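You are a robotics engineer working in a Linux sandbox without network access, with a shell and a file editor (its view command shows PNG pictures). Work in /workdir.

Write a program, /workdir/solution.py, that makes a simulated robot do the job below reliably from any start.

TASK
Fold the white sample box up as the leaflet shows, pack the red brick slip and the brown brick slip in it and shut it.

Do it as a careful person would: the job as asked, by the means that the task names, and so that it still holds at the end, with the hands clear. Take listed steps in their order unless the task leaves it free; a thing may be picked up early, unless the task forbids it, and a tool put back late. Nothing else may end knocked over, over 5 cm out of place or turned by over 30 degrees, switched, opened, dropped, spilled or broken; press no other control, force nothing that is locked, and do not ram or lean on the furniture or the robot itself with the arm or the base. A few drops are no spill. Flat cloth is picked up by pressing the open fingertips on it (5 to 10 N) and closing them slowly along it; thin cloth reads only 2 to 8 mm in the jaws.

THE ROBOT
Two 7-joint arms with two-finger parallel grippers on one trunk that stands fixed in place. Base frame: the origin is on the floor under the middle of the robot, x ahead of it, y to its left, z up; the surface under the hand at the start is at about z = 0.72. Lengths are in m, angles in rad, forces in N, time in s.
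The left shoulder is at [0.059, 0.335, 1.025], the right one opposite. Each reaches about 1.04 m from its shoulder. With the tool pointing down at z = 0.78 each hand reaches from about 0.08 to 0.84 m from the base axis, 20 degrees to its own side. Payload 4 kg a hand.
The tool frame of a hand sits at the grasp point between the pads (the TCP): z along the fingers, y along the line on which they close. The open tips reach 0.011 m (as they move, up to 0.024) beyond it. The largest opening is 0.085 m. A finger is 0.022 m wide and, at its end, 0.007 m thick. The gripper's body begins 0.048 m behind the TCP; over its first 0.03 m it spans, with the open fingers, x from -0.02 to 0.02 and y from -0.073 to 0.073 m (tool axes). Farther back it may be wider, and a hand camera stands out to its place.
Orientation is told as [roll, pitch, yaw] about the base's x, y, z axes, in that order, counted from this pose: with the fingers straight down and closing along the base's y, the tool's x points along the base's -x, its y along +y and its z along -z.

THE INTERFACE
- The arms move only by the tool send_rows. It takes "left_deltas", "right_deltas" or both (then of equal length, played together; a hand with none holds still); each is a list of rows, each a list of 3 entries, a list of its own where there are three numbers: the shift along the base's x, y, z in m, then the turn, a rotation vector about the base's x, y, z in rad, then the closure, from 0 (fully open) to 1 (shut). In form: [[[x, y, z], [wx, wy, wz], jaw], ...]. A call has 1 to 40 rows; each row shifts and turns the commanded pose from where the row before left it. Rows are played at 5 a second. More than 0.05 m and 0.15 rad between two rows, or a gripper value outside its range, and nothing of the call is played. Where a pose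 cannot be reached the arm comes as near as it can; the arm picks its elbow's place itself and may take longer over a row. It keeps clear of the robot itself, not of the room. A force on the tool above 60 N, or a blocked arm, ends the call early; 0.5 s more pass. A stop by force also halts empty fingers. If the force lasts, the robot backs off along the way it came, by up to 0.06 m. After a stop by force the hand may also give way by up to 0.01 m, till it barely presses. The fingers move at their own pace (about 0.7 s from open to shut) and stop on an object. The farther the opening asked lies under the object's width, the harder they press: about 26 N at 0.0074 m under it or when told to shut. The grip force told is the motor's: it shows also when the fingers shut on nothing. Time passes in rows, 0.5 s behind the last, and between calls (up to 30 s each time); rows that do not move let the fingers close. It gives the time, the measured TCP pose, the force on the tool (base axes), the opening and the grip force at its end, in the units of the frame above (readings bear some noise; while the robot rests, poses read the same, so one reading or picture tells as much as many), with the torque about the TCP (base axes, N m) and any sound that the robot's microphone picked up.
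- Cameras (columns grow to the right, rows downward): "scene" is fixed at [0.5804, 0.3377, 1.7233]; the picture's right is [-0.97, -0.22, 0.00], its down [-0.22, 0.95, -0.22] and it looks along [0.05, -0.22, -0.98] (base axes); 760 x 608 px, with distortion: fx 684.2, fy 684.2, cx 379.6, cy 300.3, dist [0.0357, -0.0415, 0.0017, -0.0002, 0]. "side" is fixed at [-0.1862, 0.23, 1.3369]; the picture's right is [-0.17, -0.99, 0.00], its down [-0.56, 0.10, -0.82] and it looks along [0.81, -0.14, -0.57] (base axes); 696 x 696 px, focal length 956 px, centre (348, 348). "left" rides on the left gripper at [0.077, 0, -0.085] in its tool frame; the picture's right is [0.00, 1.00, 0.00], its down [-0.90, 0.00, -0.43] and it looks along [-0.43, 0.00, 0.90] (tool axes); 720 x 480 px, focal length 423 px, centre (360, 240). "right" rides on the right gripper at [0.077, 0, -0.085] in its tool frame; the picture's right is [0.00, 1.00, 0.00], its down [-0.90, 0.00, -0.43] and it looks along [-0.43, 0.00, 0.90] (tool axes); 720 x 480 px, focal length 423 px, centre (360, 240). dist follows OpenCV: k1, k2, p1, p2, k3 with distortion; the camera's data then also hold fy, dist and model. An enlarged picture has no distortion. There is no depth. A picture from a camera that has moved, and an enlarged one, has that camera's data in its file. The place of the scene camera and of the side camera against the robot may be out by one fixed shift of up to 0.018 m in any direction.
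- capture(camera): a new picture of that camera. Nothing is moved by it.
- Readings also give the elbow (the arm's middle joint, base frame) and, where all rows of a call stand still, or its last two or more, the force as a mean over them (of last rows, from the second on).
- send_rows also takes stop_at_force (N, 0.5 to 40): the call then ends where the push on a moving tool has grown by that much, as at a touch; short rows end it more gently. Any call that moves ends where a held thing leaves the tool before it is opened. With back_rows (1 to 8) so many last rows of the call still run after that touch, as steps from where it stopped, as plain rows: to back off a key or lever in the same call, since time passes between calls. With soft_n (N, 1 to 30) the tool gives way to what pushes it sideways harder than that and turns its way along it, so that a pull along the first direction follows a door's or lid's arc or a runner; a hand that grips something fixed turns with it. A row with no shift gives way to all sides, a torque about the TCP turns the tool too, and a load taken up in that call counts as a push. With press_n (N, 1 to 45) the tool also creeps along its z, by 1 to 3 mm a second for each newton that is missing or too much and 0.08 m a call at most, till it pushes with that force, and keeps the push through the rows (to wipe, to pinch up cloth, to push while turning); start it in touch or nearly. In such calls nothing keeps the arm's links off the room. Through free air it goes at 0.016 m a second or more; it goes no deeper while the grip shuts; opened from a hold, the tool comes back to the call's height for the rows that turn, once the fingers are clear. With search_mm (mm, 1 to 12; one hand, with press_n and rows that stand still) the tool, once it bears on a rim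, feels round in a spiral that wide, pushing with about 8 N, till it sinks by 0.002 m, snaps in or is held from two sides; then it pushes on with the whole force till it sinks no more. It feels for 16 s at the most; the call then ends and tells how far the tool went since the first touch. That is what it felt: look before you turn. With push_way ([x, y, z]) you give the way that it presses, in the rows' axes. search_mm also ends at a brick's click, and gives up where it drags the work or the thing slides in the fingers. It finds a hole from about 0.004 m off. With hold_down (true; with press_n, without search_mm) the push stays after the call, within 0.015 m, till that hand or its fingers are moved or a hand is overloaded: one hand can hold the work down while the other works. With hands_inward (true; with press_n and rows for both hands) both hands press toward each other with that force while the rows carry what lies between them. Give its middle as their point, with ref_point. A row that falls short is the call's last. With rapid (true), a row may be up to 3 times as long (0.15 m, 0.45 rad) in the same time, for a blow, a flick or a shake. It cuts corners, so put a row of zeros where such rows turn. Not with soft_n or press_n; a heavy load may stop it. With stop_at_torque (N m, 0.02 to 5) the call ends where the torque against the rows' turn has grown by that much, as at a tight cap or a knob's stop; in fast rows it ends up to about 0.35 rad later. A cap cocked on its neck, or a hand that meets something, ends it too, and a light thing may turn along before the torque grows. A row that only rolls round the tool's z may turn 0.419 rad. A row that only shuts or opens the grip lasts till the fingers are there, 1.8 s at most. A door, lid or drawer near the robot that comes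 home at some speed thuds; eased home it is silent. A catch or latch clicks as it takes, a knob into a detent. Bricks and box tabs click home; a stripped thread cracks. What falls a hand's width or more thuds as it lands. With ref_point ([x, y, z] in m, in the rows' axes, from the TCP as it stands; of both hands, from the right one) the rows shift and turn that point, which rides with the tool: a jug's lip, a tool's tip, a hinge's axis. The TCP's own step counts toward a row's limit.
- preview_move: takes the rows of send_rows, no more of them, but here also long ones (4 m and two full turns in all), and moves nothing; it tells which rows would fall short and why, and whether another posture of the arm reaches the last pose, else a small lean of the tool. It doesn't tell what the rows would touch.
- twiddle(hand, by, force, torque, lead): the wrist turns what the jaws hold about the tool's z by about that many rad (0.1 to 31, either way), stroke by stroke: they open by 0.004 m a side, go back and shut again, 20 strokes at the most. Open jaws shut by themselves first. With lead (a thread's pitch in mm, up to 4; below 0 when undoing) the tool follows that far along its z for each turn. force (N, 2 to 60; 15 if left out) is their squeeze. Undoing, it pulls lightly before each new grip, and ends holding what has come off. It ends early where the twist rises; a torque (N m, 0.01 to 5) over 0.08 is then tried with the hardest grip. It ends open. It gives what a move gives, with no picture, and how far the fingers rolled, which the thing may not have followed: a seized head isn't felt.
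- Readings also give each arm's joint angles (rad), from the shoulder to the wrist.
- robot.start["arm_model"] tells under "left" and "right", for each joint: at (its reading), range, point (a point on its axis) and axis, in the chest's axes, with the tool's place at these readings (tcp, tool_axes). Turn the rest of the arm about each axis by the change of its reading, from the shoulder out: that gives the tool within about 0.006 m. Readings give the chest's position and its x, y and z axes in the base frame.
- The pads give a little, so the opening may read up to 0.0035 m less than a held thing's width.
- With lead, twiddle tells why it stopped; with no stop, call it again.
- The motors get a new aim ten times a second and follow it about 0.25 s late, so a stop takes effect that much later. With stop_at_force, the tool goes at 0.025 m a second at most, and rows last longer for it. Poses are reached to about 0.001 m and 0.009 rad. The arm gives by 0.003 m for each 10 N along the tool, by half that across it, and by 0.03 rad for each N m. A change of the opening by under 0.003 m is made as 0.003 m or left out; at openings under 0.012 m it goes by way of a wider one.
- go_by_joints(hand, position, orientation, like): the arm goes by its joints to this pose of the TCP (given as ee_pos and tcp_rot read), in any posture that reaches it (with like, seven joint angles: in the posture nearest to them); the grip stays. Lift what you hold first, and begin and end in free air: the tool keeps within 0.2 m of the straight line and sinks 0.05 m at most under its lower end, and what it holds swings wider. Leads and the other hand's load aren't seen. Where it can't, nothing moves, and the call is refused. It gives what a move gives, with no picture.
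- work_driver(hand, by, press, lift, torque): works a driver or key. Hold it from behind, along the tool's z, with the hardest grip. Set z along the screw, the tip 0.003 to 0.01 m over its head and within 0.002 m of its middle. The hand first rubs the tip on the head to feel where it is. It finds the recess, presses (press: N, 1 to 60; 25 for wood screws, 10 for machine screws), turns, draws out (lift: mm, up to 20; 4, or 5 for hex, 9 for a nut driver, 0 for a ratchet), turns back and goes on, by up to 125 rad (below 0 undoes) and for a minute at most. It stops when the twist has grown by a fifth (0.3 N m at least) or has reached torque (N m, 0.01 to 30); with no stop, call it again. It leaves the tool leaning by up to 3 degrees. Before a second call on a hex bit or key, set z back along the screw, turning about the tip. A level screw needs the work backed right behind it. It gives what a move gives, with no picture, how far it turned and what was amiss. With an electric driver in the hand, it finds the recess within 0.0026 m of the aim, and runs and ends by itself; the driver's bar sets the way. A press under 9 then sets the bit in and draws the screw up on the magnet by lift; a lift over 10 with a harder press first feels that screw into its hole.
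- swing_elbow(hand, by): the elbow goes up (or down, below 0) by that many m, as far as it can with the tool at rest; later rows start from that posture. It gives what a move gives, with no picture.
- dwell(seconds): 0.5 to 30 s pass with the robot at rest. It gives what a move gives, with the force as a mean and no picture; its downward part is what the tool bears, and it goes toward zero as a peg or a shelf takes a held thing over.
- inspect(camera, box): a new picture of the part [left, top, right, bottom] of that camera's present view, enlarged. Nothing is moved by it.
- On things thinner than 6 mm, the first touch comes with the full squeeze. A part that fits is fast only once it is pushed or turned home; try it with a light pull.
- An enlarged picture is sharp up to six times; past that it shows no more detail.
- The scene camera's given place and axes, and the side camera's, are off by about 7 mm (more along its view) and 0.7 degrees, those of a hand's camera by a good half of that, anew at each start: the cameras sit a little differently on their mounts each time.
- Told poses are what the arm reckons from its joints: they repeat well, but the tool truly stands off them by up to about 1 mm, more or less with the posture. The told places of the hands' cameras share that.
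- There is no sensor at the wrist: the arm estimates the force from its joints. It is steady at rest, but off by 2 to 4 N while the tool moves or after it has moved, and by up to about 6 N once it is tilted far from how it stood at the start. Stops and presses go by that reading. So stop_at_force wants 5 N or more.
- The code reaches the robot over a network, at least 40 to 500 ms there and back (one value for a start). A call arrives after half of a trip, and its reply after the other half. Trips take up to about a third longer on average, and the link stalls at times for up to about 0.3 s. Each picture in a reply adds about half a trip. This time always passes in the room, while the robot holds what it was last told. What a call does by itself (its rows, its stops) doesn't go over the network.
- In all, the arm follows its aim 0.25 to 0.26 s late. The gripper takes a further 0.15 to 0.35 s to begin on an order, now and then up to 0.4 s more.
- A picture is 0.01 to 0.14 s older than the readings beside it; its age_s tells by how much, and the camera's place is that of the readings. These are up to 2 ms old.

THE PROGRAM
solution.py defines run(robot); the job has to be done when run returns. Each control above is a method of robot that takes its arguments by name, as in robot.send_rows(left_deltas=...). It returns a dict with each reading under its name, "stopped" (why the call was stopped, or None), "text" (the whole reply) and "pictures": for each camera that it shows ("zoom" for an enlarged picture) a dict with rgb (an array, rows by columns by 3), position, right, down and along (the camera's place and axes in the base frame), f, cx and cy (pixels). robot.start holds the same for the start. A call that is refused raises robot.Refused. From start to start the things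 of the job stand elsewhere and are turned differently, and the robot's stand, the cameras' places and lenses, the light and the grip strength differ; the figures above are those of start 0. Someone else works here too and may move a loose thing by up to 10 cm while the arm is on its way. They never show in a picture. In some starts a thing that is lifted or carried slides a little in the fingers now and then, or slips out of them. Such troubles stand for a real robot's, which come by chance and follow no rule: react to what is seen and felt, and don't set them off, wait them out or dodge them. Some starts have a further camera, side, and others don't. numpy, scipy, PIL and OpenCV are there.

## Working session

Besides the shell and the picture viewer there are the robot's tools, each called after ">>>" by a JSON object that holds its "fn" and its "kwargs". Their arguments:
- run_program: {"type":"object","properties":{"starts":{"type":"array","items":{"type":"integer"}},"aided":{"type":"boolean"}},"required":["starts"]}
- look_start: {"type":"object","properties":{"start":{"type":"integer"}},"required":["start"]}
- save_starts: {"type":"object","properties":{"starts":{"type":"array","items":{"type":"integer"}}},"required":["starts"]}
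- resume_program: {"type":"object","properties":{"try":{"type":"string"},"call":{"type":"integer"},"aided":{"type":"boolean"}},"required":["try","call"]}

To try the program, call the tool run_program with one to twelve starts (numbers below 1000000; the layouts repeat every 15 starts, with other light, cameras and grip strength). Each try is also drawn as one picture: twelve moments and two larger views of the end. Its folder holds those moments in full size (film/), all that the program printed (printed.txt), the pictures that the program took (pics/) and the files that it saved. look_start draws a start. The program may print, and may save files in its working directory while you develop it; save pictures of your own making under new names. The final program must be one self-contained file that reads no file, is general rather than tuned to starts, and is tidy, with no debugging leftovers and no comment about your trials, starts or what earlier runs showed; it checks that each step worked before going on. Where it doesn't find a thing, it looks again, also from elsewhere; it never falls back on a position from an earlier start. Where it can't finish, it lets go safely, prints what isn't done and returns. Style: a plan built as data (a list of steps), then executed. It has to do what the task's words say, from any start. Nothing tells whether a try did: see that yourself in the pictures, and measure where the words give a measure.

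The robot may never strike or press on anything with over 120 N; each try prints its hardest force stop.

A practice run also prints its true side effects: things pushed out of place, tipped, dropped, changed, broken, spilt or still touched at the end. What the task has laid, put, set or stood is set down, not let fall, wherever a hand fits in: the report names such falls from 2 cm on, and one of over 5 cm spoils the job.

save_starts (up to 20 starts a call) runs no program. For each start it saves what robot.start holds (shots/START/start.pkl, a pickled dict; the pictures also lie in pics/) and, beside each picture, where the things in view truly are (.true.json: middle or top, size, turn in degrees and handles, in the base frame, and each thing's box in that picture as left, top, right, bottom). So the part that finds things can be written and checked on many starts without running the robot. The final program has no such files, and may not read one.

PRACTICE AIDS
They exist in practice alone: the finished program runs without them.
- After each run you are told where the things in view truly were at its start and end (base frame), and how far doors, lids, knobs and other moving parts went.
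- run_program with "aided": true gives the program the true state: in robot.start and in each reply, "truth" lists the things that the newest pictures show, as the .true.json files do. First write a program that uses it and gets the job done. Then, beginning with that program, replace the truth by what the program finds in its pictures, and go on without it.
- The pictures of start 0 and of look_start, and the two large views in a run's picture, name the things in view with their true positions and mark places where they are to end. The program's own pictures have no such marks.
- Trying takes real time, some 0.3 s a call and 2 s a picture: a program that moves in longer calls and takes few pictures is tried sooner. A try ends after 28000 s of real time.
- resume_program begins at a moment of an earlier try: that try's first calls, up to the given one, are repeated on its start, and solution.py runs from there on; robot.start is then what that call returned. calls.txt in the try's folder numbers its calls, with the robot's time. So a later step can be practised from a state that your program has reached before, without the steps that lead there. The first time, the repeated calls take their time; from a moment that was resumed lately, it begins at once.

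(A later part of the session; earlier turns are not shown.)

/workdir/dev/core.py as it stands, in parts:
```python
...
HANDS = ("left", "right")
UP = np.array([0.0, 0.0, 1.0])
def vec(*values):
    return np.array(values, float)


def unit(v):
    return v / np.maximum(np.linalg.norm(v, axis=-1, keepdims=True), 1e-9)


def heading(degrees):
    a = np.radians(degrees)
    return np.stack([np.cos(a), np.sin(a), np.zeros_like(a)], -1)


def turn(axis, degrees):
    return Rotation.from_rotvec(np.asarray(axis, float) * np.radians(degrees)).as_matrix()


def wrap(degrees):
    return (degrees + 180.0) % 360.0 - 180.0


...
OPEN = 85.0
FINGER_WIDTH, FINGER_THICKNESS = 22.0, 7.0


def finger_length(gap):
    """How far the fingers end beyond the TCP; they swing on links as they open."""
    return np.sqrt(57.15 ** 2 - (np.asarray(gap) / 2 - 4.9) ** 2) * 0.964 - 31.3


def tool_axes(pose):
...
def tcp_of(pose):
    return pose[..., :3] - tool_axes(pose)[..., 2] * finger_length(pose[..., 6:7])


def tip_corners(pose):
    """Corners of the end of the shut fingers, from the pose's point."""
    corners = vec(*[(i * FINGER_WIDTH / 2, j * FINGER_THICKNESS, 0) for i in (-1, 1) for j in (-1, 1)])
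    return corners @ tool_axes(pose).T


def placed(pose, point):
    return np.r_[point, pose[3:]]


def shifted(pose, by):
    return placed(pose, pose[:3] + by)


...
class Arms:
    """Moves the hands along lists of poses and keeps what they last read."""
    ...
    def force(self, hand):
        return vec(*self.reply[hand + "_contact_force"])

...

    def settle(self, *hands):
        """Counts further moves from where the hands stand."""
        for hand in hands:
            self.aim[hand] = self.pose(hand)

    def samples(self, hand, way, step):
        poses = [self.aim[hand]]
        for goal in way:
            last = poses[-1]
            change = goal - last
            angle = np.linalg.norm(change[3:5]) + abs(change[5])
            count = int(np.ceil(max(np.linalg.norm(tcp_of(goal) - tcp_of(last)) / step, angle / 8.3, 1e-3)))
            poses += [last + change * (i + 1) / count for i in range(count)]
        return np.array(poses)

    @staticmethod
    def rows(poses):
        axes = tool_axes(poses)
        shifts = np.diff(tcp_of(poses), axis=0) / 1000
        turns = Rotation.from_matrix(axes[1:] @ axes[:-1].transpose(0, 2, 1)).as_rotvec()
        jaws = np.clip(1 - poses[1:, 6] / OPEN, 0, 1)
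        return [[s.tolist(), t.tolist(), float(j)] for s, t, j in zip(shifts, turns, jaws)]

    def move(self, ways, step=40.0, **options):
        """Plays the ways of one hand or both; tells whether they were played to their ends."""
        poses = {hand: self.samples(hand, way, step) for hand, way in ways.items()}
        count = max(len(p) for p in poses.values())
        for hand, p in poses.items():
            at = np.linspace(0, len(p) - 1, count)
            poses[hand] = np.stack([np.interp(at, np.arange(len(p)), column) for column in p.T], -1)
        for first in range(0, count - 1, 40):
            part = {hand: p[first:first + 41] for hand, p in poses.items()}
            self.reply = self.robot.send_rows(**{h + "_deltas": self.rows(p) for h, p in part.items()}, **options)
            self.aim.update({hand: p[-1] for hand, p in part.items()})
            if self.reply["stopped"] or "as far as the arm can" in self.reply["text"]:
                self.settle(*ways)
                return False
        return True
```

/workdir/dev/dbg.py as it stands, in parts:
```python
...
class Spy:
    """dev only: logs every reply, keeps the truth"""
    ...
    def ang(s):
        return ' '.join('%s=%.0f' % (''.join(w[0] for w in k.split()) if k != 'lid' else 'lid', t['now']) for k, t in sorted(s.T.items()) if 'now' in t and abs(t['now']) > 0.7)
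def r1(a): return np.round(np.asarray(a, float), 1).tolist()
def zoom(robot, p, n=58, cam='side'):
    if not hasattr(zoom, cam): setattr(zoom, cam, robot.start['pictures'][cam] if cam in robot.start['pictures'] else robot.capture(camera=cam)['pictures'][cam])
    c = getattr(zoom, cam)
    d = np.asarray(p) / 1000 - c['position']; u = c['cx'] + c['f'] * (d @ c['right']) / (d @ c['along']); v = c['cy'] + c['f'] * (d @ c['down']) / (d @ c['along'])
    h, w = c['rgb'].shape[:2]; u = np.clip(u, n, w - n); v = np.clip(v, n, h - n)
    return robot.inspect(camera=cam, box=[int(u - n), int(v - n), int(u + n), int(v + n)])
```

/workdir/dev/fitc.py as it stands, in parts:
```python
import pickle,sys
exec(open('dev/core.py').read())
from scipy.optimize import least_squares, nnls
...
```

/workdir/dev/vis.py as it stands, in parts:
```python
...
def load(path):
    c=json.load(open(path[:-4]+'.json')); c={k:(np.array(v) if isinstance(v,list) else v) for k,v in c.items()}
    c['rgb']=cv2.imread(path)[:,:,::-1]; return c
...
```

```bash
cd /workdir
python3 - <<'E'
import re
s=open('dev/core.py').read()
s=s.replace('''    def settle(self, *hands):''','''    def give(self, hand):
        """How far the finger ends yield to a force on them, in mm per N."""
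        model = self.robot.start["arm_model"][hand]
        points, axes = np.array(model["point"] + [model["tcp"]]), unit(np.array(model["axis"]))
        for i, change in enumerate(vec(*self.reply[hand + "_joint angles"]) - model["at"]):
            rotation = turn(axes[i], np.degrees(change))
            points[i + 1:] = (points[i + 1:] - points[i]) @ rotation.T + points[i]
            axes[i + 1:] = axes[i + 1:] @ rotation.T
        along = tool_axes(self.aim[hand])[:, 2]
        levers = np.cross(axes, points[7] + along * finger_length(0) / 1000 - points[:7])
        return 1000 * levers.T @ (levers / JOINT_STIFFNESS[:, None]) + 0.25 * np.outer(along, along)

    def settle(self, *hands):''')
s=s.replace('''FINGER_WIDTH, FINGER_THICKNESS = 22.0, 7.0
''','''FINGER_WIDTH, FINGER_THICKNESS = 22.0, 7.0
JOINT_STIFFNESS = vec(875, 875, 875, 875, 330, 330, 330)
''')
open('dev/core.py','w').write(s)
E
cat > dev/model.py <<'E'


# ---------------------------------------------------------------- the box
# The box's frame: origin on the table under the middle of the floor, y toward the lid, x to the right.
# Each panel: its parent, the way out from its hinge, the hinge's distance that way, its flat outline.

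CARD = 3.0
CREASE = 215.0


def mirrored(outline):
    return [(-x, y) for x, y in reversed(outline)]


def symmetric(half):
    return half + mirrored(half)


SIDE = [(81.5, -70.6), (121, -70.6), (121, 70.6), (81.5, 70.6)]
FRONT_EAR = [(84.5, -70.6), (84.5, -119.5), (110, -119.5), (119, -99.5), (119, -70.6)]
BACK_EAR = [(84.5, 70.6), (119, 70.6), (119, 95), (110, 115), (84.5, 115)]
WING = [(77.2, 117), (88, 120), (98, 128), (104.5, 139), (107, 152), (107, 232), (77.2, 243)]
PANELS = {
    "floor": (None, None, None, symmetric([(81.5, -74), (81.5, 74)])),
    "right side": ("floor", (1, 0), 81.5, SIDE),
    "left side": ("floor", (-1, 0), 81.5, mirrored(SIDE)),
    "right front ear": ("right side", (0, -1), 70.6, FRONT_EAR),
    "left front ear": ("left side", (0, -1), 70.6, mirrored(FRONT_EAR)),
    "right back ear": ("right side", (0, 1), 70.6, BACK_EAR),
    "left back ear": ("left side", (0, 1), 70.6, mirrored(BACK_EAR)),
    "front wall": ("floor", (0, -1), 74.0, symmetric([(83.5, -113.3), (83.5, -74)])),
    "wall top": ("front wall", (0, -1), 113.3, symmetric([(79, -120), (79, -113.3)])),
    "inner wall": ("wall top", (0, -1), 120.0,
                   symmetric([(28, -156.5), (30, -159.5), (59, -159.5), (61, -156.5), (76, -156.5), (79, -120)])),
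    "back wall": ("floor", (0, 1), 74.0, symmetric([(81.5, 74), (81.5, 113.2)])),
    "lid": ("back wall", (0, 1), 113.2, symmetric([(77.2, 113.2), (77.2, 251.2)])),
    "right lid wing": ("lid", (1, 0), 77.2, WING),
    "left lid wing": ("lid", (-1, 0), 77.2, mirrored(WING)),
    "lid flap": ("lid", (0, 1), 251.2, symmetric([(71, 251.2), (60, 281)])),
}


def along_outline(outline, spacing):
    """Points spread along a closed outline, and the outward normals there."""
    corners = np.array(outline, float)
    points, normals = [], []
    for a, b in zip(corners, np.roll(corners, -1, 0)):
        count = max(int(np.linalg.norm(b - a) / spacing + 0.5), 1)
        points += [a + (b - a) * (i + 0.5) / count for i in range(count)]
        normals += [unit(vec(b[1] - a[1], a[0] - b[0]))] * count
    return np.array(points), np.array(normals)


class Box:
    """Where the box lies and how far each panel is folded."""

    def __init__(self, origin, yaw, angles=None):
        self.origin, self.yaw = np.array(origin, float), float(yaw)
        self.angles = dict.fromkeys(PANELS, 0.0)
        self.angles.update(angles or {})

    def copy(self, angles=None):
        return Box(self.origin, self.yaw, {**self.angles, **(angles or {})})

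    def way(self, x, y, z=0.0):
        return turn(UP, self.yaw) @ vec(x, y, z)

    def at(self, x, y, z=0.0):
        return self.origin + self.way(x, y, z)

    def local(self, points):
        return (points - self.origin) @ turn(UP, self.yaw)

    def frame(self, name):
        """Rotation and shift that take a panel's flat points (z = 0 in mid-card) into the room."""
        parent, out, distance, _ = PANELS[name]
        if parent is None:
            return turn(UP, self.yaw), self.origin + UP * CARD / 2
        rotation, shift = self.frame(parent)
        hinge = vec(*out, 0) * distance
        fold = turn((out[1], -out[0], 0), self.angles[name])
        return rotation @ fold, shift + rotation @ (hinge - fold @ hinge)

    def on(self, name, points, height=0.0):
        rotation, shift = self.frame(name)
        return np.asarray(points, float) @ rotation[:, :2].T + rotation[:, 2] * height + shift

    def standing(self):
        """Points along all edges that stand off the table."""
        points = np.vstack([self.on(name, along_outline(panel[3], 14)[0]) for name, panel in PANELS.items()])
        return points[points[:, 2] > self.origin[2] + 8]
E
cat > dev/plan.py <<'E'


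# ---------------------------------------------------------------- room for the arms
# Balls that cover a hand, as x, y, z from the TCP and radius; those off the middle in y move with the jaws.

SHOULDERS = {"left": vec(59, 335, 1025), "right": vec(59, -335, 1025)}
UPPER_ARM, FOREARM, WRIST = 421.0, 314.0, 309.5
FINGER_BALLS = [(0, 4, 12, 12), (0, 6, -6, 13), (0, 16, -26, 17), (0, 34, -44, 17), (0, 48, -62, 17)]
BODY_BALLS = [(0, 0, -62, 30), (0, 0, -95, 44), (0, 0, -135, 46), (0, 0, -180, 48), (0, 0, -225, 48), (0, 0, -268, 50),
              (0, 0, -310, 54), (80, 0, -90, 27), (55, 0, -108, 18), (56, 26, -165, 26), (56, -26, -165, 26),
              (-50, 0, -105, 22), (-50, 0, -125, 22)]
BALLS = np.array([(x, s * y, z, r) for x, y, z, r in FINGER_BALLS for s in (1, -1)] + BODY_BALLS, float)
SPREAD = np.array([s * k for k in (0.5, 0.5, 0.45, 0.28, 0.12) for s in (1, -1)] + [0] * len(BODY_BALLS))
RADII = np.r_[BALLS[:, 3], [50] * 4]


def posture(hand, poses):
    """For each pose: the centres of the balls that cover hand and forearm, and the arm's ease there (below 0: none)."""
    axes, tcp = tool_axes(poses), tcp_of(poses)
    along = axes[..., 2]
    wrist = tcp - WRIST * along
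    line = wrist - SHOULDERS[hand]
    span = np.linalg.norm(line, axis=-1, keepdims=True)
    ahead = np.clip((span ** 2 + UPPER_ARM ** 2 - FOREARM ** 2) / (2 * span), 0, UPPER_ARM)
    rise = unit(UP - unit(line) * unit(line)[..., 2:])
    elbow = SHOULDERS[hand] + unit(line) * ahead + rise * np.sqrt(UPPER_ARM ** 2 - ahead ** 2)
    forearm = unit(wrist - elbow)
    bend = np.degrees(np.arccos(np.clip((forearm * along).sum(-1), -1, 1)))
    hinge = unit(np.cross(along, forearm))
    roll = np.degrees(np.arctan2((hinge * axes[..., 0]).sum(-1), (hinge * axes[..., 1]).sum(-1)))
    twist = poses[..., 5] - np.degrees(np.arctan2(line[..., 1], line[..., 0]))
    sideways = np.degrees(np.arccos(np.clip((hinge * np.cross(rise, unit(line))).sum(-1), -1, 1)))
    ease = np.min([(712 - span[..., 0]) / 2, span[..., 0] - 330, bend - 10, 106 - bend, 158 - abs(roll),
                   165 - abs(twist), 100 - sideways], 0)
    local = BALLS[:, :3] + SPREAD[:, None] * vec(0, 1, 0) * poses[..., None, 6:7]
    balls = tcp[..., None, :] + np.einsum("...ij,...kj->...ki", axes, local)
    arm = wrist[..., None, :] + (elbow - wrist)[..., None, :] * vec(0.2, 0.45, 0.7, 1)[:, None]
    return np.concatenate([balls, arm], -2), ease


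def distances(a, b):
    """Between all points of a and all of b, over their last but one axes."""
    squares = (a * a).sum(-1)[..., :, None] + (b * b).sum(-1)[..., None, :] - 2 * a @ np.swapaxes(b, -1, -2)
    return np.sqrt(np.maximum(squares, 0))


def room_between(balls, others):
    return (distances(balls, others) - RADII[:, None] - RADII).min((-1, -2))


def room_from(points, balls, skip=0):
    if not len(points):
        return np.full(balls.shape[:-2], 999.0)
    return (distances(balls[..., skip:, :], points).min(-1) - RADII[skip:]).min(-1)


def stances(leans, yaws, gap=0.0):
    """Poses without a place, for all leans and all yaws and their full turns."""
    yaws = [wrap(yaw) + more for yaw in yaws for more in (-360, 0, 360) if abs(wrap(yaw) + more) < 215]
    return np.array([(0, 0, 0, lean[0], lean[1], yaw, gap) for lean in leans for yaw in yaws], float)


def leans_around(sizes, count=12):
    return [size * heading(a) for size in sizes for a in (np.arange(count) * 360.0 / count if size else [0.0])]
E
```

```text
(no output)
```

```bash
cd /workdir; python3 - <<'E'
s=open('dev/core.py').read()
a=s.index('    def samples(self'); b=s.index('    @staticmethod')
s=s[:a]+'''    def samples(self, ways, step):
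        """The poses at the rows' ends; both hands come to their next goals together."""
        poses = {hand: [self.aim[hand]] for hand in ways}
        for goals in zip(*ways.values()):
            legs = [(poses[hand][-1], goal) for hand, goal in zip(ways, goals)]
            length = max(np.linalg.norm(tcp_of(b) - tcp_of(a)) for a, b in legs)
            angle = max(np.linalg.norm((b - a)[3:5]) + abs(b[5] - a[5]) for a, b in legs)
            count = int(np.ceil(max(length / step, angle / 8.3, 1e-3)))
            for hand, (a, b) in zip(ways, legs):
                poses[hand] += [a + (b - a) * (i + 1) / count for i in range(count)]
        return {hand: np.array(p) for hand, p in poses.items()}

'''+s[b:]
a=s.index('        poses = {hand: self.samples'); b=s.index('        for first in range')
s=s[:a]+'''        poses = self.samples(ways, step)
        count = max(len(p) for p in poses.values())
'''+s[b:]
open('dev/core.py','w').write(s)
E
cat > dev/job.py <<'E'


# ---------------------------------------------------------------- the job

HOVER = 12.0
CLEAR = 80.0


class Failed(Exception):
    """A step did not work out."""


def other(hand):
    return HANDS[hand == "left"]


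def lowest(pose):
    return -tip_corners(pose)[:, 2].min()


class Job:
    def __init__(self, robot):
        self.arms = Arms(robot)
        self.box = None

    # -- choosing postures

    def rate(self, hand, poses, edges, skip):
        """Cost of each row of poses for a hand (infinite where it can't be), and the balls that it fills."""
        balls, ease = posture(hand, poses)
        ease = ease.min(1)
        room = np.minimum(self.room_from_things(balls).min(1), room_from(edges, balls, skip).min(1) + 4)
        cost = abs(poses[:, 0, 5] - self.arms.aim[hand][5]) / 200 - np.minimum(ease, 15) / 10 - np.minimum(room, 20) / 10
        return np.where((ease > 0) & (room > 5), cost, np.inf), balls

    def share(self, work, spots, shapes):
        """Chooses which hand works and which holds, and how each leans.

        work: rows of poses, any one of which would do the work; spots: where the other hand may press.
        """
        edges = np.vstack([shape.standing() for shape in shapes] + [np.zeros((0, 3))])
        holds = stances(leans_around((0, 12, 22, 32, 42)), np.arange(0, 360, 30))
        holds = holds[abs((holds[:, 3:5] * heading(holds[:, 5] + 90)[:, :2]).sum(1)) < 17]
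        holds[:, 2] = [lowest(pose) for pose in holds]
        holds = np.vstack([holds + np.r_[spot, 0, 0, 0, 0] for spot in spots])[:, None]
        best = (np.inf,)
        for hand in HANDS:
            work_cost, work_balls = self.rate(hand, work, edges, 8)
            work_cost += np.linalg.norm(work[:, 0, 3:5], axis=1) / 8
            hold_cost, hold_balls = self.rate(other(hand), holds, edges, 0)
            hold_cost += np.linalg.norm(holds[:, 0, 3:5], axis=1) / 25
            usable = np.argsort(hold_cost)[:min(np.isfinite(hold_cost).sum(), 600)]
            for i in np.argsort(work_cost)[:30]:
                if not len(usable) or work_cost[i] + hold_cost[usable[0]] - 4 >= best[0]:
                    break
                room = room_between(hold_balls[usable], work_balls[i]).min(1)
                cost = np.where(room > 12, work_cost[i] + hold_cost[usable] - np.minimum(room, 48) / 12, np.inf)
                if cost.min() < best[0]:
                    best = cost.min(), hand, work[i], holds[usable[cost.argmin()], 0], room[cost.argmin()]
        if len(best) == 1:
            raise Failed("the hands find no room")
        print("  share", best[1], r1(self.box.local(best[2][0, :3])), r1(best[2][0, 3:]), "hold", r1(self.box.local(best[3][:3])), r1(best[3][3:]), "room", r1(best[4]))
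        return best[1:4]

    def room_along(self, ways):
        """The least room that the hands have on their ways, from each other and from things."""
        poses = self.arms.samples(ways, 25.0)
        balls, room = {}, 999.0
        for hand in HANDS:
            balls[hand], ease = posture(hand, poses[hand])
            room = min(room, self.room_from_things(balls[hand]).min() + 10, 3 * ease[1:].min() + 45)
        return min(room, room_between(*balls.values()).min()), len(poses["left"])

    def travel(self, goals, height=CLEAR):
        """Takes the hands up, over and down to their goals by the shortest way that is free."""
        aim, level = self.arms.aim, self.box.origin[2] + height
        goals = {**aim, **goals}
        first = {h: shifted(aim[h], UP * max(level - aim[h][2], 0)) for h in HANDS}
        last = {h: shifted(goals[h], UP * max(level - goals[h][2], 0)) for h in HANDS}
        routes = [[first, last]]
        for hand in HANDS:
            routes.append([first, {**first, hand: last[hand]}, last])
        for apart in (60, 130, 200):
            for share in ((1, 1), (1, 0), (0, 1)):
                away = {h: apart * k * vec(-0.5, 1 if h == "left" else -1, 0.4) for h, k in zip(HANDS, share)}
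                wide = [{h: shifted(end[h], away[h]) for h in HANDS} for end in (first, last)]
                middle = {h: (wide[0][h] + wide[1][h]) / 2 for h in HANDS}
                routes += [[first, middle, last], [first] + wide + [last]]
        options = []
        for route in routes:
            ways = {h: [stage[h] for stage in route] + [goals[h]] for h in HANDS}
            room, rows = self.room_along(ways)
            options.append((rows + 4 * max(20 - room, 0), room, ways))
        _, room, ways = min(options, key=lambda option: option[0])
        print("  travel room", r1(room), "legs", len(ways["left"]))
        if not self.arms.move(ways):
            raise Failed("the hands were stopped on their way")
        self.arms.settle(*HANDS)

    # -- folding

    def pushing(self, hand, pose, force):
        """What to aim at for the hand to stand at a pose while it pushes with a force."""
        return shifted(pose, self.arms.give(hand) @ force)

    def follow(self, holder):
        """The box goes with the finger that holds it."""
        now = self.arms.pose(holder)[:3]
        self.box.origin[:2] += (now - self.held_at)[:2]
        self.held_at = now

    def edge_stances(self, out):
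        """Ways to stand the shut fingers against an edge that faces out."""
        across = np.cross(UP, out)
        facing = np.degrees(np.arctan2(out[1], out[0]))
        return stances([across * a + out for a in range(-30, 31, 5)], (facing, facing + 180))

    def raise_flap(self, name, along, reach, radius, end, spots):
        """Lifts a flat flap by its edge and bends it over far enough to stay up."""
        box, arms = self.box, self.arms
        _, flat_out, distance, _ = PANELS[name]
        out = box.way(*flat_out)
        root = vec(*flat_out) * distance + vec(*along)

        def point(s, z):
            return box.at(*root, z) + out * (s + FINGER_WIDTH / 2)

        work = self.edge_stances(out)[:, None] + [np.r_[point(s, z), 0, 0, 0, 0] for s, z in
                                                  ((reach + 8, 2), (0, radius), (radius * np.cos(np.radians(end)), 12))]
        hand, way, hold = self.share(work, [box.at(*spot, CARD) for spot in spots], [box, box.copy({name: 90})])
        holder, stance = other(hand), way[0]
        land = placed(stance, point(reach + 7, lowest(stance)))
        self.travel({hand: shifted(land, HOVER * UP), holder: shifted(hold, HOVER * UP)})
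        arms.move({hand: [shifted(land, 5 * UP), land, self.pushing(hand, land, -3 * UP)],
                   holder: [hold, self.pushing(holder, hold, -25 * UP), self.pushing(holder, hold, -42 * UP)]}, step=8)
        self.held_at = hold[:3].copy()
        self.follow(holder)
        ground = arms.pose(hand)[2] - box.origin[2]
        self.dbg("down", hand)

        def stroke(s, z, inward, upward):
            return self.pushing(hand, placed(stance, point(s, z + ground)), upward * UP - inward * out)

        grip = 2.1 * CREASE / reach
        arms.move({hand: [stroke(reach + 2, 0, 0, -1), stroke(reach, 0, grip, 0)]}, step=3)
        self.follow(holder)
        root += vec(*flat_out) * ((arms.pose(hand)[:3] - point(reach, 0)) @ out)
        self.dbg("edge %s" % r1(root), hand)
        way = []
        for angle in (0, 5, 10, 16, 23, 31, 40, 50):
            c, s = np.cos(np.radians(angle)), np.sin(np.radians(angle))
            bend = CREASE / reach * min(0.4 + angle / 15, 1)
            way.append(stroke(reach * c + 1.5 * s, 1.5 + reach * s - 1.5 * c, grip * c + bend * s, bend * c - grip * s))
        arms.move({hand: way}, step=5)
        self.follow(holder)
        self.dbg("lift", hand)
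        rest = 21.0
        slip = reach * np.sin(np.radians(rest)) - 1.5
        arms.move({hand: [stroke(reach + 7, reach * 0.7, 0, 0), stroke(reach + 7, 1.5, 0, 0)]}, step=10)
        self.follow(holder)
        self.dbg("back", hand)
        way = [stroke(reach * np.cos(np.radians(rest)) + 1, 1.5, 0, 0)]
        for angle in np.linspace(rest, 90, 8):
            c, s = np.cos(np.radians(angle)), np.sin(np.radians(angle))
            push = CREASE / reach / (s + 0.3 * c * c)
            way.append(stroke(reach * c + 1.5 * s, 1.5 + reach * s - 1.5 * c - slip, push, 0.3 * c * push))
        radius = reach - slip
        for angle in np.linspace(90, end, int((end - 90) / 10) + 1)[1:]:
            c, s = np.cos(np.radians(angle)), np.sin(np.radians(angle))
            push = CREASE / radius
            way.append(stroke(radius * c + 1.5 * s, 1.5 + radius * s - 1.5 * c, push * s, push * c))
        arms.move({hand: way + way[-1:]}, step=7)
        self.follow(holder)
        self.dbg("over", hand)
        arms.move({hand: [stroke(0, radius + 6, 0, 0), stroke(reach * 0.6, reach + 12, 0, 0)]}, step=15)
        self.release(holder)
        box.angles[name] = 0.547 * (end - 10.5)
        self.dbg("done", hand)

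    def release(self, holder):
        self.follow(holder)
        pose = self.arms.pose(holder)
        self.arms.move({holder: [pose, shifted(pose, HOVER * UP)]}, step=12)
E
cat > dev/truth.py <<'E'

def box_truth(robot):
    b = robot.T['white sample box']; return vec(1000 * b['centre'][0], 1000 * b['centre'][1], 720), b['yaw']
class Dev(Job):
    pic = 58
    def __init__(s, robot):
        s.robot = robot = Spy(robot); Job.__init__(s, robot)
        for cam in ('scene', 'side'):
            if 'white sample box' not in robot.T or 'leaflet' not in robot.T: robot.capture(camera=cam)
        s.box = Box(*box_truth(robot)); s.retruth()
        l = robot.T['leaflet']; c = 1000 * vec(*l['centre']); n = heading(l['yaw'] + 90)
        if n @ (s.box.origin - c) < 0: n = -n
        s.leaf = (vec(c[0], c[1], 720) + n * 96.5, n)
    def retruth(s):
        s.box.origin, s.box.yaw = box_truth(s.robot)
        for k, t in s.robot.T.items():
            if k in PANELS: s.box.angles[k] = t['now']
    def room_from_things(s, balls):
        foot, n = s.leaf; d = balls - foot; a = np.radians(25)
        upv = UP * np.cos(a) - n * np.sin(a); nn = n * np.cos(a) + UP * np.sin(a)
        q = np.stack([np.maximum(abs(d @ np.cross(UP, n)) - 210, 0), np.maximum(d @ upv - 295, 0), np.maximum(d @ nn, 0)], -1)
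        return (np.linalg.norm(q, axis=-1) - RADII).min(-1)
    def dbg(s, tag, hand, look=True):
        A = s.arms; B = turn(UP, s.box.yaw)
        if look and s.pic: zoom(s.robot, A.pose(hand)[:3] * vec(1, 1, 0) + 745 * UP, s.pic)
        print('#%d t=%.0f' % (s.robot.n, A.reply['time_s']), tag, hand[0], r1(s.box.local(A.pose(hand)[:3])), 'F', r1(A.force(hand) @ B), 'H', r1(A.force(other(hand)) @ B),
              'err', r1(s.box.local(box_truth(s.robot)[0])[:2]), r1(box_truth(s.robot)[1] - s.box.yaw), s.robot.ang())
E
cat > dev/b.sh <<'E'
#!/bin/sh
cd /workdir; cat dev/core.py dev/model.py dev/plan.py dev/job.py dev/dbg.py dev/truth.py dev/$1.py > solution.py; python3 -c "import ast;ast.parse(open('solution.py').read())"; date
E
chmod +x dev/b.sh
cat > dev/fake.py <<'E'
# offline stand-in for the robot: kinematics only, for trying the planner
import pickle, json, glob, numpy as np
from scipy.spatial.transform import Rotation
class Fake:
    class Refused(Exception): pass
    def __init__(s,n):
        s.start=pickle.load(open('/workdir/shots/%d/start.pkl'%n,'rb')); T=[]
        for f in glob.glob('/workdir/shots/%d/pics/*.true.json'%n): t=json.load(open(f)); T+=t if isinstance(t,list) else t['things']
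        s.start['truth']=T; s.r={k:v for k,v in s.start.items() if k!='pictures'}; s.r['stopped']=None; s.r['text']=''
    def capture(s,**k): return s.start
    def send_rows(s,**k):
        s.r=dict(s.r)
        for h in('left','right'):
            for d,w,j in k.get(h+'_deltas',[]):
                assert np.linalg.norm(d)<=0.05 and np.linalg.norm(w)<=0.15,(d,w)
                s.r[h+'_ee_pos']=(np.array(s.r[h+'_ee_pos'])+d).tolist()
                s.r[h+'_tcp_rot']=(Rotation.from_rotvec(w)*Rotation.from_euler('xyz',s.r[h+'_tcp_rot'])).as_euler('xyz').tolist()
        s.r['time_s']+=0.8+0.2*max(len(k.get(h+'_deltas',[])) for h in('left','right'))
        return s.r
E
cat > dev/e2.py <<'E'
def run(robot):
    J = Dev(robot)
    J.arms.aim = {h: J.arms.aim[h] for h in HANDS}
    for name, k in (('left side', -1), ('right side', 1)):
        J.raise_flap(name, (0, 0), 39.5, 27, 140, [(-k * x, y) for x in (0, 25) for y in (0,)])
E
dev/b.sh e2; python3 - <<'E'
import sys,time; sys.path.insert(0,'dev'); from fake import Fake
import solution as S
S.Dev.dbg=lambda *a,**k:None
for n in range(15):
    t=time.time(); print(n)
    try: S.run(Fake(n))
    except S.Failed as e: print('FAILED',e)
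print(time.time()-t)
E
```

```text
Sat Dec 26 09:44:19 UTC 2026
0
FAILED the hands find no room
1
  share left [-140.0, -0.0, 2.0] [-29.4, -6.3, 104.0, 0.0] hold [25.0, -0.0, 10.4] [-21.0, -36.4, -120.0, 0.0] room 37.5
  travel room -195.0 legs 3
FAILED the hands find no room
2
  share left [-140.0, -0.0, 2.0] [-24.2, -6.4, 107.0, 0.0] hold [25.0, -0.0, 10.4] [-21.0, -36.4, -120.0, 0.0] room 40.2
  travel room -195.0 legs 3
FAILED the hands find no room
3
FAILED the hands find no room
4Traceback (most recent call last):
  File "<stdin>", line 6, in <module>
  File "/workdir/solution.py", line 541, in run
    J = Dev(robot)
  File "/workdir/solution.py", line 523, in __init__
    l = robot.T['leaflet']; c = 1000 * vec(*l['centre']); n = heading(l['yaw'] + 90)
        ~~~~~~~^^^^^^^^^^^
KeyError: 'leaflet'
```

```bash
cd /workdir; sed -i 's/np.cross(rise, unit(line))/np.cross(unit(line), rise)/' dev/plan.py; dev/b.sh e2; python3 - <<'E'
import sys,time; sys.path.insert(0,'dev'); from fake import Fake
import solution as S, numpy as np
for n in range(15):
    f=Fake(n); T={t['name']:t for t in f.start['truth']}
    b=T.get('white sample box'); B=S.Box(1000*np.array(b['centre']),b['yaw']) if b else None
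    l=[t for t in f.start['truth'] if t['name']=='leaflet']
    print(n,list(f.start['pictures']),b and (b['centre'],b['yaw']),{(tuple(S.r1(B.local(1000*np.array(t['centre'])))),S.wrap(t['yaw']-B.yaw),tuple(t['size'])) for t in l} if b else l)
E
python3 - <<'E'
import cv2,numpy as np
ims=[cv2.resize(cv2.imread('/workdir/shots/%d/pics/000_scene.png'%n),(380,304),interpolation=cv2.INTER_AREA) for n in range(15)]
cv2.imwrite('/workdir/v/a.png',np.vstack([np.hstack(ims[i:i+5]) for i in (0,5,10)]))
E
```

```text
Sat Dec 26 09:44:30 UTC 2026
0 ['scene', 'right', 'left', 'side'] ([0.588, 0.101, 0.721], -33.0) {((326.3, 31.9, 132.0), -111.0, (0.42, 0.193, 0.265))}
1 ['scene', 'right', 'left', 'side'] ([0.573, 0.022, 0.721], -76.0) {((318.9, 59.6, 132.0), -98.0, (0.42, 0.193, 0.265))}
2 ['scene', 'right', 'left', 'side'] ([0.596, 0.158, 0.721], -73.0) {((350.2, 112.5, 132.0), -61.0, (0.42, 0.193, 0.265))}
3 ['scene', 'right', 'left', 'side'] ([0.565, 0.07, 0.721], -60.0) {((253.3, 174.8, 132.0), -75.0, (0.42, 0.193, 0.265))}
4 ['scene', 'right', 'left', 'side'] ([0.55, 0.057, 0.721], -53.0) set()
5 ['scene', 'right', 'left', 'side'] ([0.547, 0.174, 0.721], -63.0) set()
6 ['scene', 'right', 'left', 'side'] ([0.594, 0.032, 0.721], -42.0) {((263.6, 85.3, 132.0), -96.0, (0.42, 0.193, 0.265))}
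7 ['scene', 'right', 'left', 'side'] ([0.568, 0.129, 0.721], -18.0) set()
8 ['scene', 'right', 'left', 'side'] ([0.598, 0.118, 0.721], -68.0) set()
9 ['scene', 'right', 'left', 'side'] ([0.61, 0.088, 0.721], -47.0) set()
10 ['scene', 'right', 'left', 'side'] ([0.546, 0.098, 0.721], -67.0) set()
11 ['scene', 'right', 'left', 'side'] ([0.591, 0.161, 0.721], -72.0) set()
12 ['scene', 'right', 'left', 'side'] ([0.619, 0.152, 0.721], -42.0) {((355.1, -88.0, 132.0), -80.0, (0.42, 0.193, 0.265))}
13 ['scene', 'right', 'left', 'side'] ([0.587, 0.051, 0.721], -97.0) {((317.1, 183.0, 132.0), -67.0, (0.42, 0.193, 0.265))}
14 ['scene', 'right', 'left', 'side'] ([0.623, 0.17, 0.721], -52.0) set()
```

View /workdir/v/a.png

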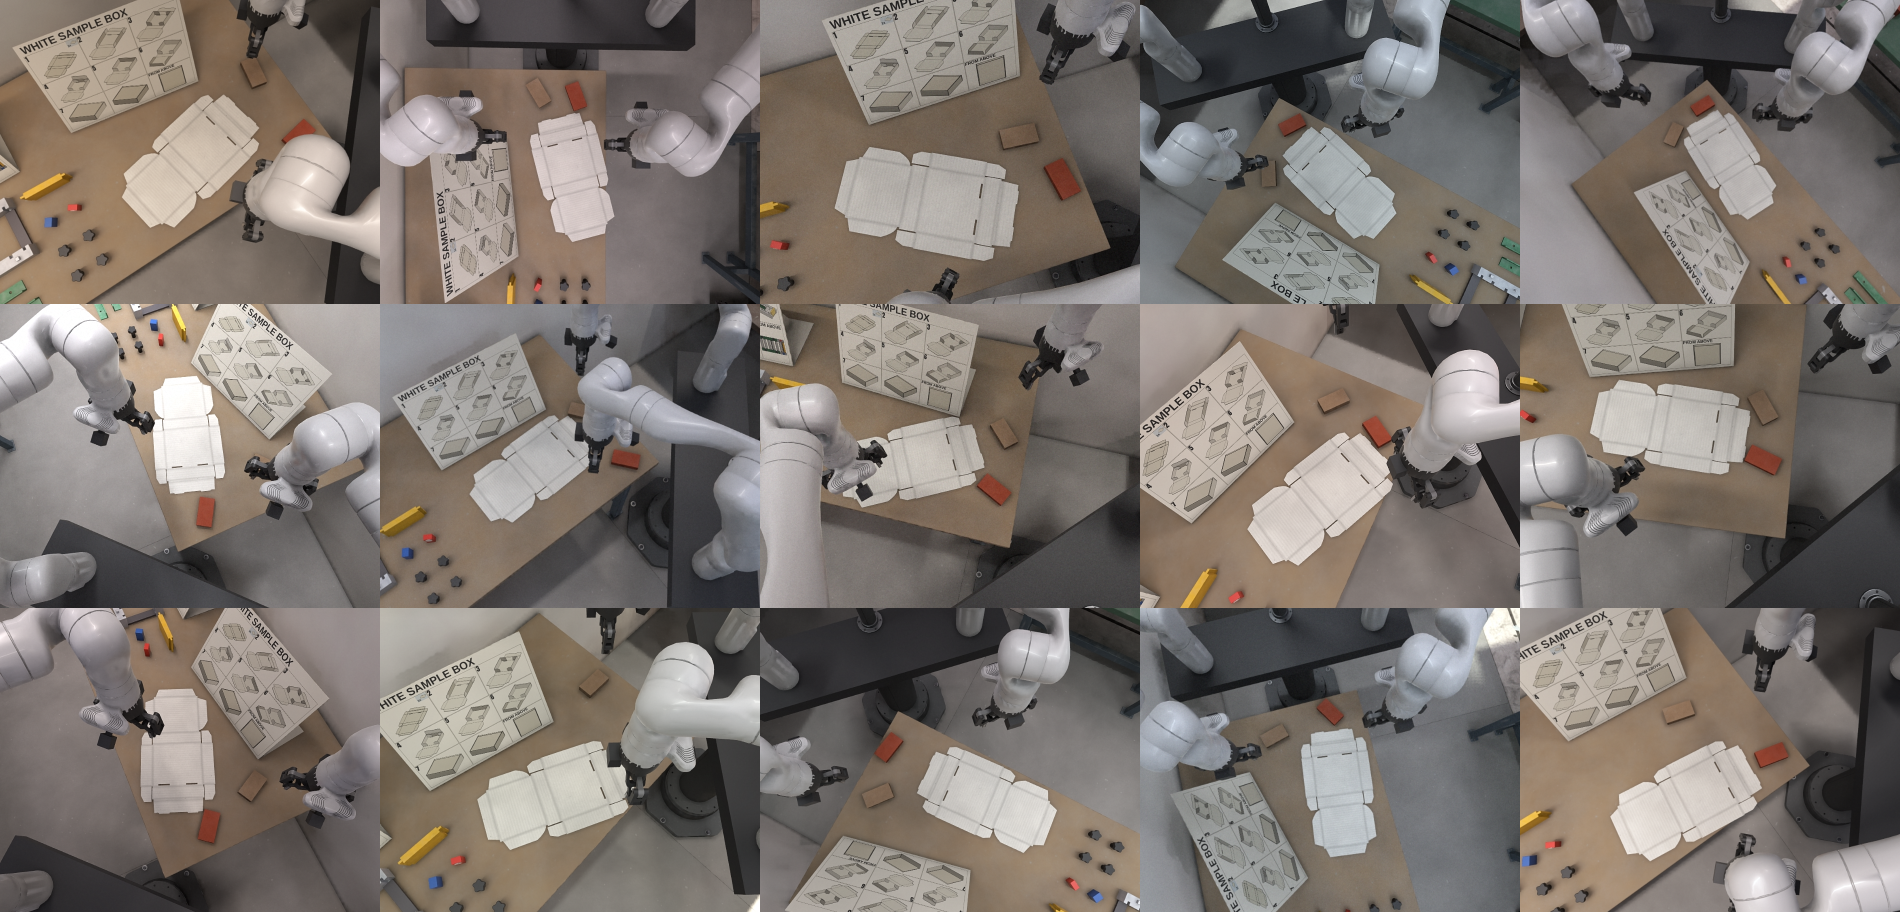

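```bash
cd /workdir; python3 - <<'E'
s=open('dev/truth.py').read()
s=s.replace("l = robot.T['leaflet'];","l = robot.T.get('leaflet') or dict(centre=s.box.at(265, 60) / 1000, yaw=s.box.yaw - 90);").replace(" or 'leaflet' not in robot.T:",":")
open('dev/truth.py','w').write(s)
E
cat > dev/off.py <<'E'
import sys,time; sys.path.insert(0,'dev'); sys.path.insert(0,'.'); from fake import Fake
import solution as S
S.Dev.dbg=lambda *a,**k:None
for n in (eval(sys.argv[1]) if len(sys.argv)>1 else range(15)):
    t=time.time(); print(n); f=Fake(n)
    try: S.run(f)
    except S.Failed as e: print('FAILED',e)
    print('  cpu %.1f robot %.0f'%(time.time()-t,f.r['time_s']))
E
dev/b.sh e2; python3 dev/off.py "[0,1,7,13,14]"
```

```text
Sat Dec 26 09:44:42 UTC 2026
0
  share right [-140.0, 0.0, 2.0] [-9.0, -12.0, 147.0, 0.0] hold [25.0, -0.0, 7.9] [19.1, 11.0, -120.0, 0.0] room 26.0
  travel room 6.0 legs 4
  share right [140.0, -0.0, 2.0] [-7.3, -13.1, 147.0, 0.0] hold [-25.0, 0.0, 10.4] [21.0, 36.4, 60.0, 0.0] room 33.9
  travel room 21.4 legs 4
  cpu 0.6 robot 43
1
  share left [-140.0, -0.0, 2.0] [-0.2, 1.0, 104.0, 0.0] hold [25.0, -0.0, 9.9] [16.0, -27.7, -30.0, 0.0] room 43.5
  travel room 24.6 legs 3
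  share right [140.0, 0.0, 2.0] [0.2, -1.0, -76.0, 0.0] hold [-25.0, 0.0, 9.9] [0.0, 32.0, 120.0, 0.0] room 36.1
  travel room 29.1 legs 3
  cpu 0.6 robot 45
7
  share right [-140.0, 0.0, 2.0] [-2.5, -4.4, 162.0, 0.0] hold [25.0, -0.0, 7.9] [19.1, 11.0, -120.0, 0.0] room 22.5
  travel room -14.1 legs 3
  share right [140.0, -0.0, 2.0] [-5.2, -19.3, 162.0, 0.0] hold [-25.0, -0.0, 9.9] [0.0, 32.0, 60.0, 0.0] room 34.4
  travel room 17.9 legs 4
  cpu 0.5 robot 43
13
  share left [-140.0, 0.0, 2.0] [0.1, 1.0, 83.0, 0.0] hold [25.0, 0.0, 10.4] [21.0, -36.4, -60.0, 0.0] room 48.9
  travel room 28.0 legs 3
  share right [140.0, -0.0, 2.0] [-0.1, -1.0, -97.0, 0.0] hold [-25.0, -0.0, 9.9] [0.0, 32.0, 60.0, 0.0] room 38.4
  travel room 83.5 legs 3
  cpu 0.5 robot 44
14
  share left [-140.0, 0.0, 2.0] [-0.6, 0.8, 128.0, 0.0] hold [25.0, 0.0, 9.9] [-0.0, -32.0, 60.0, 0.0] room 31.9
  travel room -14.8 legs 3
  share right [140.0, 0.0, 2.0] [-11.2, -10.0, 128.0, 0.0] hold [-25.0, -0.0, 9.9] [0.0, 32.0, 120.0, 0.0] room 26.4
  travel room 28.4 legs 3
  cpu 0.3 robot 43
```

```bash
cd /workdir; python3 - <<'E'
s=open('dev/job.py').read()
s=s.replace("hold_cost += np.linalg.norm(holds[:, 0, 3:5], axis=1) / 25","hold_cost += (holds[:, 0, 3:5] ** 2).sum(1) / 700")
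s=s.replace("""                cost = np.where(room > 12, work_cost[i] + hold_cost[usable] - np.minimum(room, 48) / 12, np.inf)
""","""                apart = (work_balls[i, 0, WRIST_BALL, 1] - hold_balls[usable, 0, WRIST_BALL, 1]) * (1 if hand == "left" else -1)
                cost = work_cost[i] + hold_cost[usable] - np.minimum(room, 36) / 9 + np.maximum(100 - apart, 0) / 40
                cost[room < 12] = np.inf
""")
s=s.replace("work_cost += np.linalg.norm(work[:, 0, 3:5], axis=1) / 8","work_cost += np.linalg.norm(work[:, 0, 3:5], axis=1) / 10 + abs((work[:, 0, 5] - self.box.yaw + 45) % 90 - 45) / 12")
s=s.replace("(facing, facing + 180))","[facing + a + b for a in (0, 180) for b in (-15, 0, 15)])")
s=s.replace("""            return box.at(*root, z) + out * (s + FINGER_WIDTH / 2)
""","""            return box.at(*root, z) + out * (s + lead)
""").replace("""        root = vec(*flat_out) * distance + vec(*along)
""","""        root = vec(*flat_out) * distance + vec(*along)
        lead = FINGER_WIDTH / 2
""").replace("""        holder, stance = other(hand), way[0]
""","""        holder, stance = other(hand), way[0]
        lead = -(tip_corners(stance) @ out).min()
""")
open('dev/job.py','w').write(s)
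s=open('dev/plan.py').read()
s=s.replace("RADII = ","WRIST_BALL = 2 * len(FINGER_BALLS) + 6\nRADII = ")
open('dev/plan.py','w').write(s)
E
dev/b.sh e2; python3 dev/off.py "[0,1,7,13,14]"
```

```text
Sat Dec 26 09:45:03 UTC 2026
0
  share right [-140.0, 0.0, 2.0] [-9.0, -12.0, 147.0, 0.0] hold [25.0, -0.0, 9.9] [16.0, 27.7, -90.0, 0.0] room 22.5
  travel room 6.0 legs 3
  share right [140.0, -0.0, 2.0] [-10.1, -17.3, 147.0, 0.0] hold [-25.0, 0.0, 9.9] [0.0, 32.0, 120.0, 0.0] room 34.4
  travel room 30.4 legs 4
  cpu 1.0 robot 44
1
  share left [-140.0, -0.0, 2.0] [-0.2, 1.0, 104.0, 0.0] hold [25.0, -0.0, 9.9] [16.0, -27.7, -30.0, 0.0] room 43.5
  travel room 24.6 legs 3
  share right [140.0, 0.0, 2.0] [0.2, -1.0, -76.0, 0.0] hold [-25.0, 0.0, 9.9] [0.0, 32.0, 120.0, 0.0] room 36.1
  travel room 29.1 legs 3
  cpu 1.0 robot 45
7
  share right [-140.0, 0.0, 2.0] [-4.0, -9.2, 162.0, 0.0] hold [25.0, -0.0, 9.9] [16.0, 27.7, -90.0, 0.0] room 28.6
  travel room -14.1 legs 3
  share right [140.0, -0.0, 2.0] [-5.2, -19.3, 162.0, 0.0] hold [-25.0, -0.0, 9.9] [0.0, 32.0, 60.0, 0.0] room 34.4
  travel room 31.9 legs 4
  cpu 0.8 robot 43
13
  share left [-140.0, 0.0, 2.0] [0.1, 1.0, 83.0, 0.0] hold [25.0, 0.0, 7.9] [11.0, -19.1, 150.0, 0.0] room 22.7
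  travel room 28.0 legs 3
  share right [140.0, -0.0, 2.0] [-0.1, -1.0, -97.0, 0.0] hold [-25.0, -0.0, 9.9] [16.0, 27.7, 90.0, 0.0] room 32.8
  travel room 49.3 legs 4
  cpu 0.9 robot 49
14
  share left [-140.0, 0.0, 2.0] [-0.6, 0.8, 128.0, 0.0] hold [25.0, 0.0, 9.9] [-0.0, -32.0, 60.0, 0.0] room 31.9
  travel room -14.8 legs 3
  share right [140.0, 0.0, 2.0] [-11.2, -10.0, 128.0, 0.0] hold [-25.0, -0.0, 9.9] [0.0, 32.0, 120.0, 0.0] room 26.4
  travel room 28.4 legs 3
  cpu 0.5 robot 43
```

```bash
cd /workdir; python3 - <<'E'
import sys; sys.path.insert(0,'dev'); from fake import Fake
from solution import *
J=Dev(Fake(0)); box=J.box; out=box.way(-1,0)
work=J.edge_stances(out)[:,None]+[np.r_[box.at(-81.5,0,z)+out*(s+11),0,0,0,0] for s,z in ((47,2),(0,27),(-20,12))]
edges=box.copy({'left side':90}).standing()
c,b=J.rate('left',work,edges,8); e=posture('left',work)[1].min(1)
for i in np.argsort(-e)[:40:3]: print(r1(work[i,0,3:]),r1(e[i]),r1(c[i]))
for i in range(len(e)):
    if work[i,0,5]>100 and e[i]>-8: print(r1(work[i,0,3:]),r1(e[i]),r1(c[i]))
holds=stances(leans_around((22,32)),[-120,-90,120]); holds[:,:3]=box.at(25,0,10)
c,b=J.rate('right',holds[:,None],edges,0); e=posture('right',holds)[1]
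for i in range(len(e)):
    if holds[i,5]==-90: print(r1(holds[i,3:]),r1(e[i]),r1(c[i]))
E
```

```text
[15.5, 25.7, -33.0, 0.0] 42.1 -1.9
[12.8, 21.5, -33.0, 0.0] 37.0 -2.6
[10.1, 17.3, -18.0, 0.0] 32.1 -2.7
[-17.2, -24.6, -33.0, 0.0] 28.8 -2.0
[15.5, 25.7, 132.0, 0.0] 27.7 -1.8
[7.3, 13.1, -18.0, 0.0] 27.4 -2.7
[-14.5, -20.4, -33.0, 0.0] 24.6 -2.6
[4.6, 8.9, -33.0, 0.0] 23.2 -2.8
[-11.7, -16.2, -33.0, 0.0] 20.9 -2.8
[7.3, 13.1, 132.0, 0.0] 19.9 -1.9
[1.9, 4.7, -33.0, 0.0] 19.6 -2.8
[-9.0, -12.0, -18.0, 0.0] 18.0 -2.7
[-0.8, 0.5, -48.0, 0.0] 17.1 -2.8
[-6.3, -7.8, -48.0, 0.0] 16.2 -2.8
[15.5, 25.7, 132.0, 0.0] 27.7 -1.8
[15.5, 25.7, 147.0, 0.0] 12.7 -0.8
[15.5, 25.7, 162.0, 0.0] -2.3 inf
[12.8, 21.5, 132.0, 0.0] 25.3 -1.9
[12.8, 21.5, 147.0, 0.0] 10.3 -1.2
[12.8, 21.5, 162.0, 0.0] -4.7 inf
[10.1, 17.3, 132.0, 0.0] 22.7 -1.9
[10.1, 17.3, 147.0, 0.0] 7.7 -1.1
[10.1, 17.3, 162.0, 0.0] -7.3 inf
[7.3, 13.1, 132.0, 0.0] 19.9 -1.9
[7.3, 13.1, 147.0, 0.0] 4.9 -0.9
[4.6, 8.9, 132.0, 0.0] 16.9 -1.9
[4.6, 8.9, 147.0, 0.0] 1.9 -0.6
[1.9, 4.7, 132.0, 0.0] 13.1 -1.7
[1.9, 4.7, 147.0, 0.0] -1.9 inf
[-0.8, 0.5, 132.0, 0.0] 3.8 -0.8
[-11.7, -16.2, 132.0, 0.0] -7.9 inf
[-14.5, -20.4, 132.0, 0.0] -6.5 inf
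[22.0, 0.0, -90.0, 0.0] -42.1 inf
[19.1, 11.0, -90.0, 0.0] -52.7 inf
[11.0, 19.1, -90.0, 0.0] -49.1 inf
[0.0, 22.0, -90.0, 0.0] -32.0 inf
[-11.0, 19.1, -90.0, 0.0] -4.3 inf
[-19.1, 11.0, -90.0, 0.0] 6.9 -1.3
[-22.0, 0.0, -90.0, 0.0] 3.6 -1.0
[-19.1, -11.0, -90.0, 0.0] 13.4 -2.0
[-11.0, -19.1, -90.0, 0.0] 18.3 -2.2
[-0.0, -22.0, -90.0, 0.0] 36.4 -2.2
[11.0, -19.1, -90.0, 0.0] 11.8 -1.8
[19.1, -11.0, -90.0, 0.0] -19.1 inf
[32.0, 0.0, -90.0, 0.0] -64.2 inf
[27.7, 16.0, -90.0, 0.0] -78.4 inf
[16.0, 27.7, -90.0, 0.0] -73.6 inf
[0.0, 32.0, -90.0, 0.0] -50.6 inf
[-16.0, 27.7, -90.0, 0.0] -12.9 inf
[-27.7, 16.0, -90.0, 0.0] -5.9 inf
[-32.0, 0.0, -90.0, 0.0] -18.8 inf
[-27.7, -16.0, -90.0, 0.0] -11.6 inf
[-16.0, -27.7, -90.0, 0.0] 7.3 -1.4
[-0.0, -32.0, -90.0, 0.0] 32.9 -2.2
[16.0, -27.7, -90.0, 0.0] 9.5 -1.6
[27.7, -16.0, -90.0, 0.0] -33.2 inf
```

```bash
cd /workdir; python3 - <<'E'
s=open('dev/job.py').read()
s=s.replace("""                apart = (work_balls[i, 0, WRIST_BALL, 1] - hold_balls[usable, 0, WRIST_BALL, 1]) * (1 if hand == "left" else -1)
                cost = work_cost[i] + hold_cost[usable] - np.minimum(room, 36) / 9 + np.maximum(100 - apart, 0) / 40
""","""                apart = (work_balls[i, 0, :, 1] - hold_balls[usable, 0, :, 1]) * (1 if hand == "left" else -1)
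                crossed = np.maximum(100 - apart[:, WRIST_BALL], 0) + np.maximum(-apart[:, 0], 0)
                cost = work_cost[i] + hold_cost[usable] - np.minimum(room, 36) / 9 + crossed / 40
""")
s=s.replace("3 * ease[1:].min() + 45)","3 * (ease.min() - min(ease[0], 0)) + 45)")
open('dev/job.py','w').write(s)
E
dev/b.sh e2; python3 dev/off.py "[0,7,14]"
```

```text
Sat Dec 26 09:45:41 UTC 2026
0
  share left [-140.0, 0.0, 2.0] [10.1, 17.3, -33.0, 0.0] hold [25.0, -0.0, 9.9] [-0.0, -32.0, -60.0, 0.0] room 34.4
  travel room 45.0 legs 3
  share right [140.0, -0.0, 2.0] [-4.6, -8.9, -33.0, 0.0] hold [-25.0, 0.0, 7.9] [0.0, 22.0, 60.0, 0.0] room 30.9
  travel room 23.7 legs 3
  cpu 0.9 robot 45
7
  share right [-140.0, 0.0, 2.0] [-4.0, -9.2, 162.0, 0.0] hold [25.0, -0.0, 9.9] [16.0, 27.7, -90.0, 0.0] room 28.6
  travel room 45.0 legs 3
  share right [140.0, -0.0, 2.0] [-5.2, -19.3, 162.0, 0.0] hold [-25.0, -0.0, 9.9] [0.0, 32.0, 60.0, 0.0] room 34.4
  travel room 31.9 legs 4
  cpu 0.7 robot 43
14
  share left [-140.0, 0.0, 2.0] [-0.6, 0.8, 128.0, 0.0] hold [25.0, 0.0, 9.9] [-0.0, -32.0, 60.0, 0.0] room 31.9
  travel room 45.0 legs 3
  share right [140.0, 0.0, 2.0] [-11.2, -10.0, 128.0, 0.0] hold [-25.0, -0.0, 9.9] [0.0, 32.0, 120.0, 0.0] room 26.4
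  travel room 28.4 legs 3
  cpu 0.4 robot 43
```

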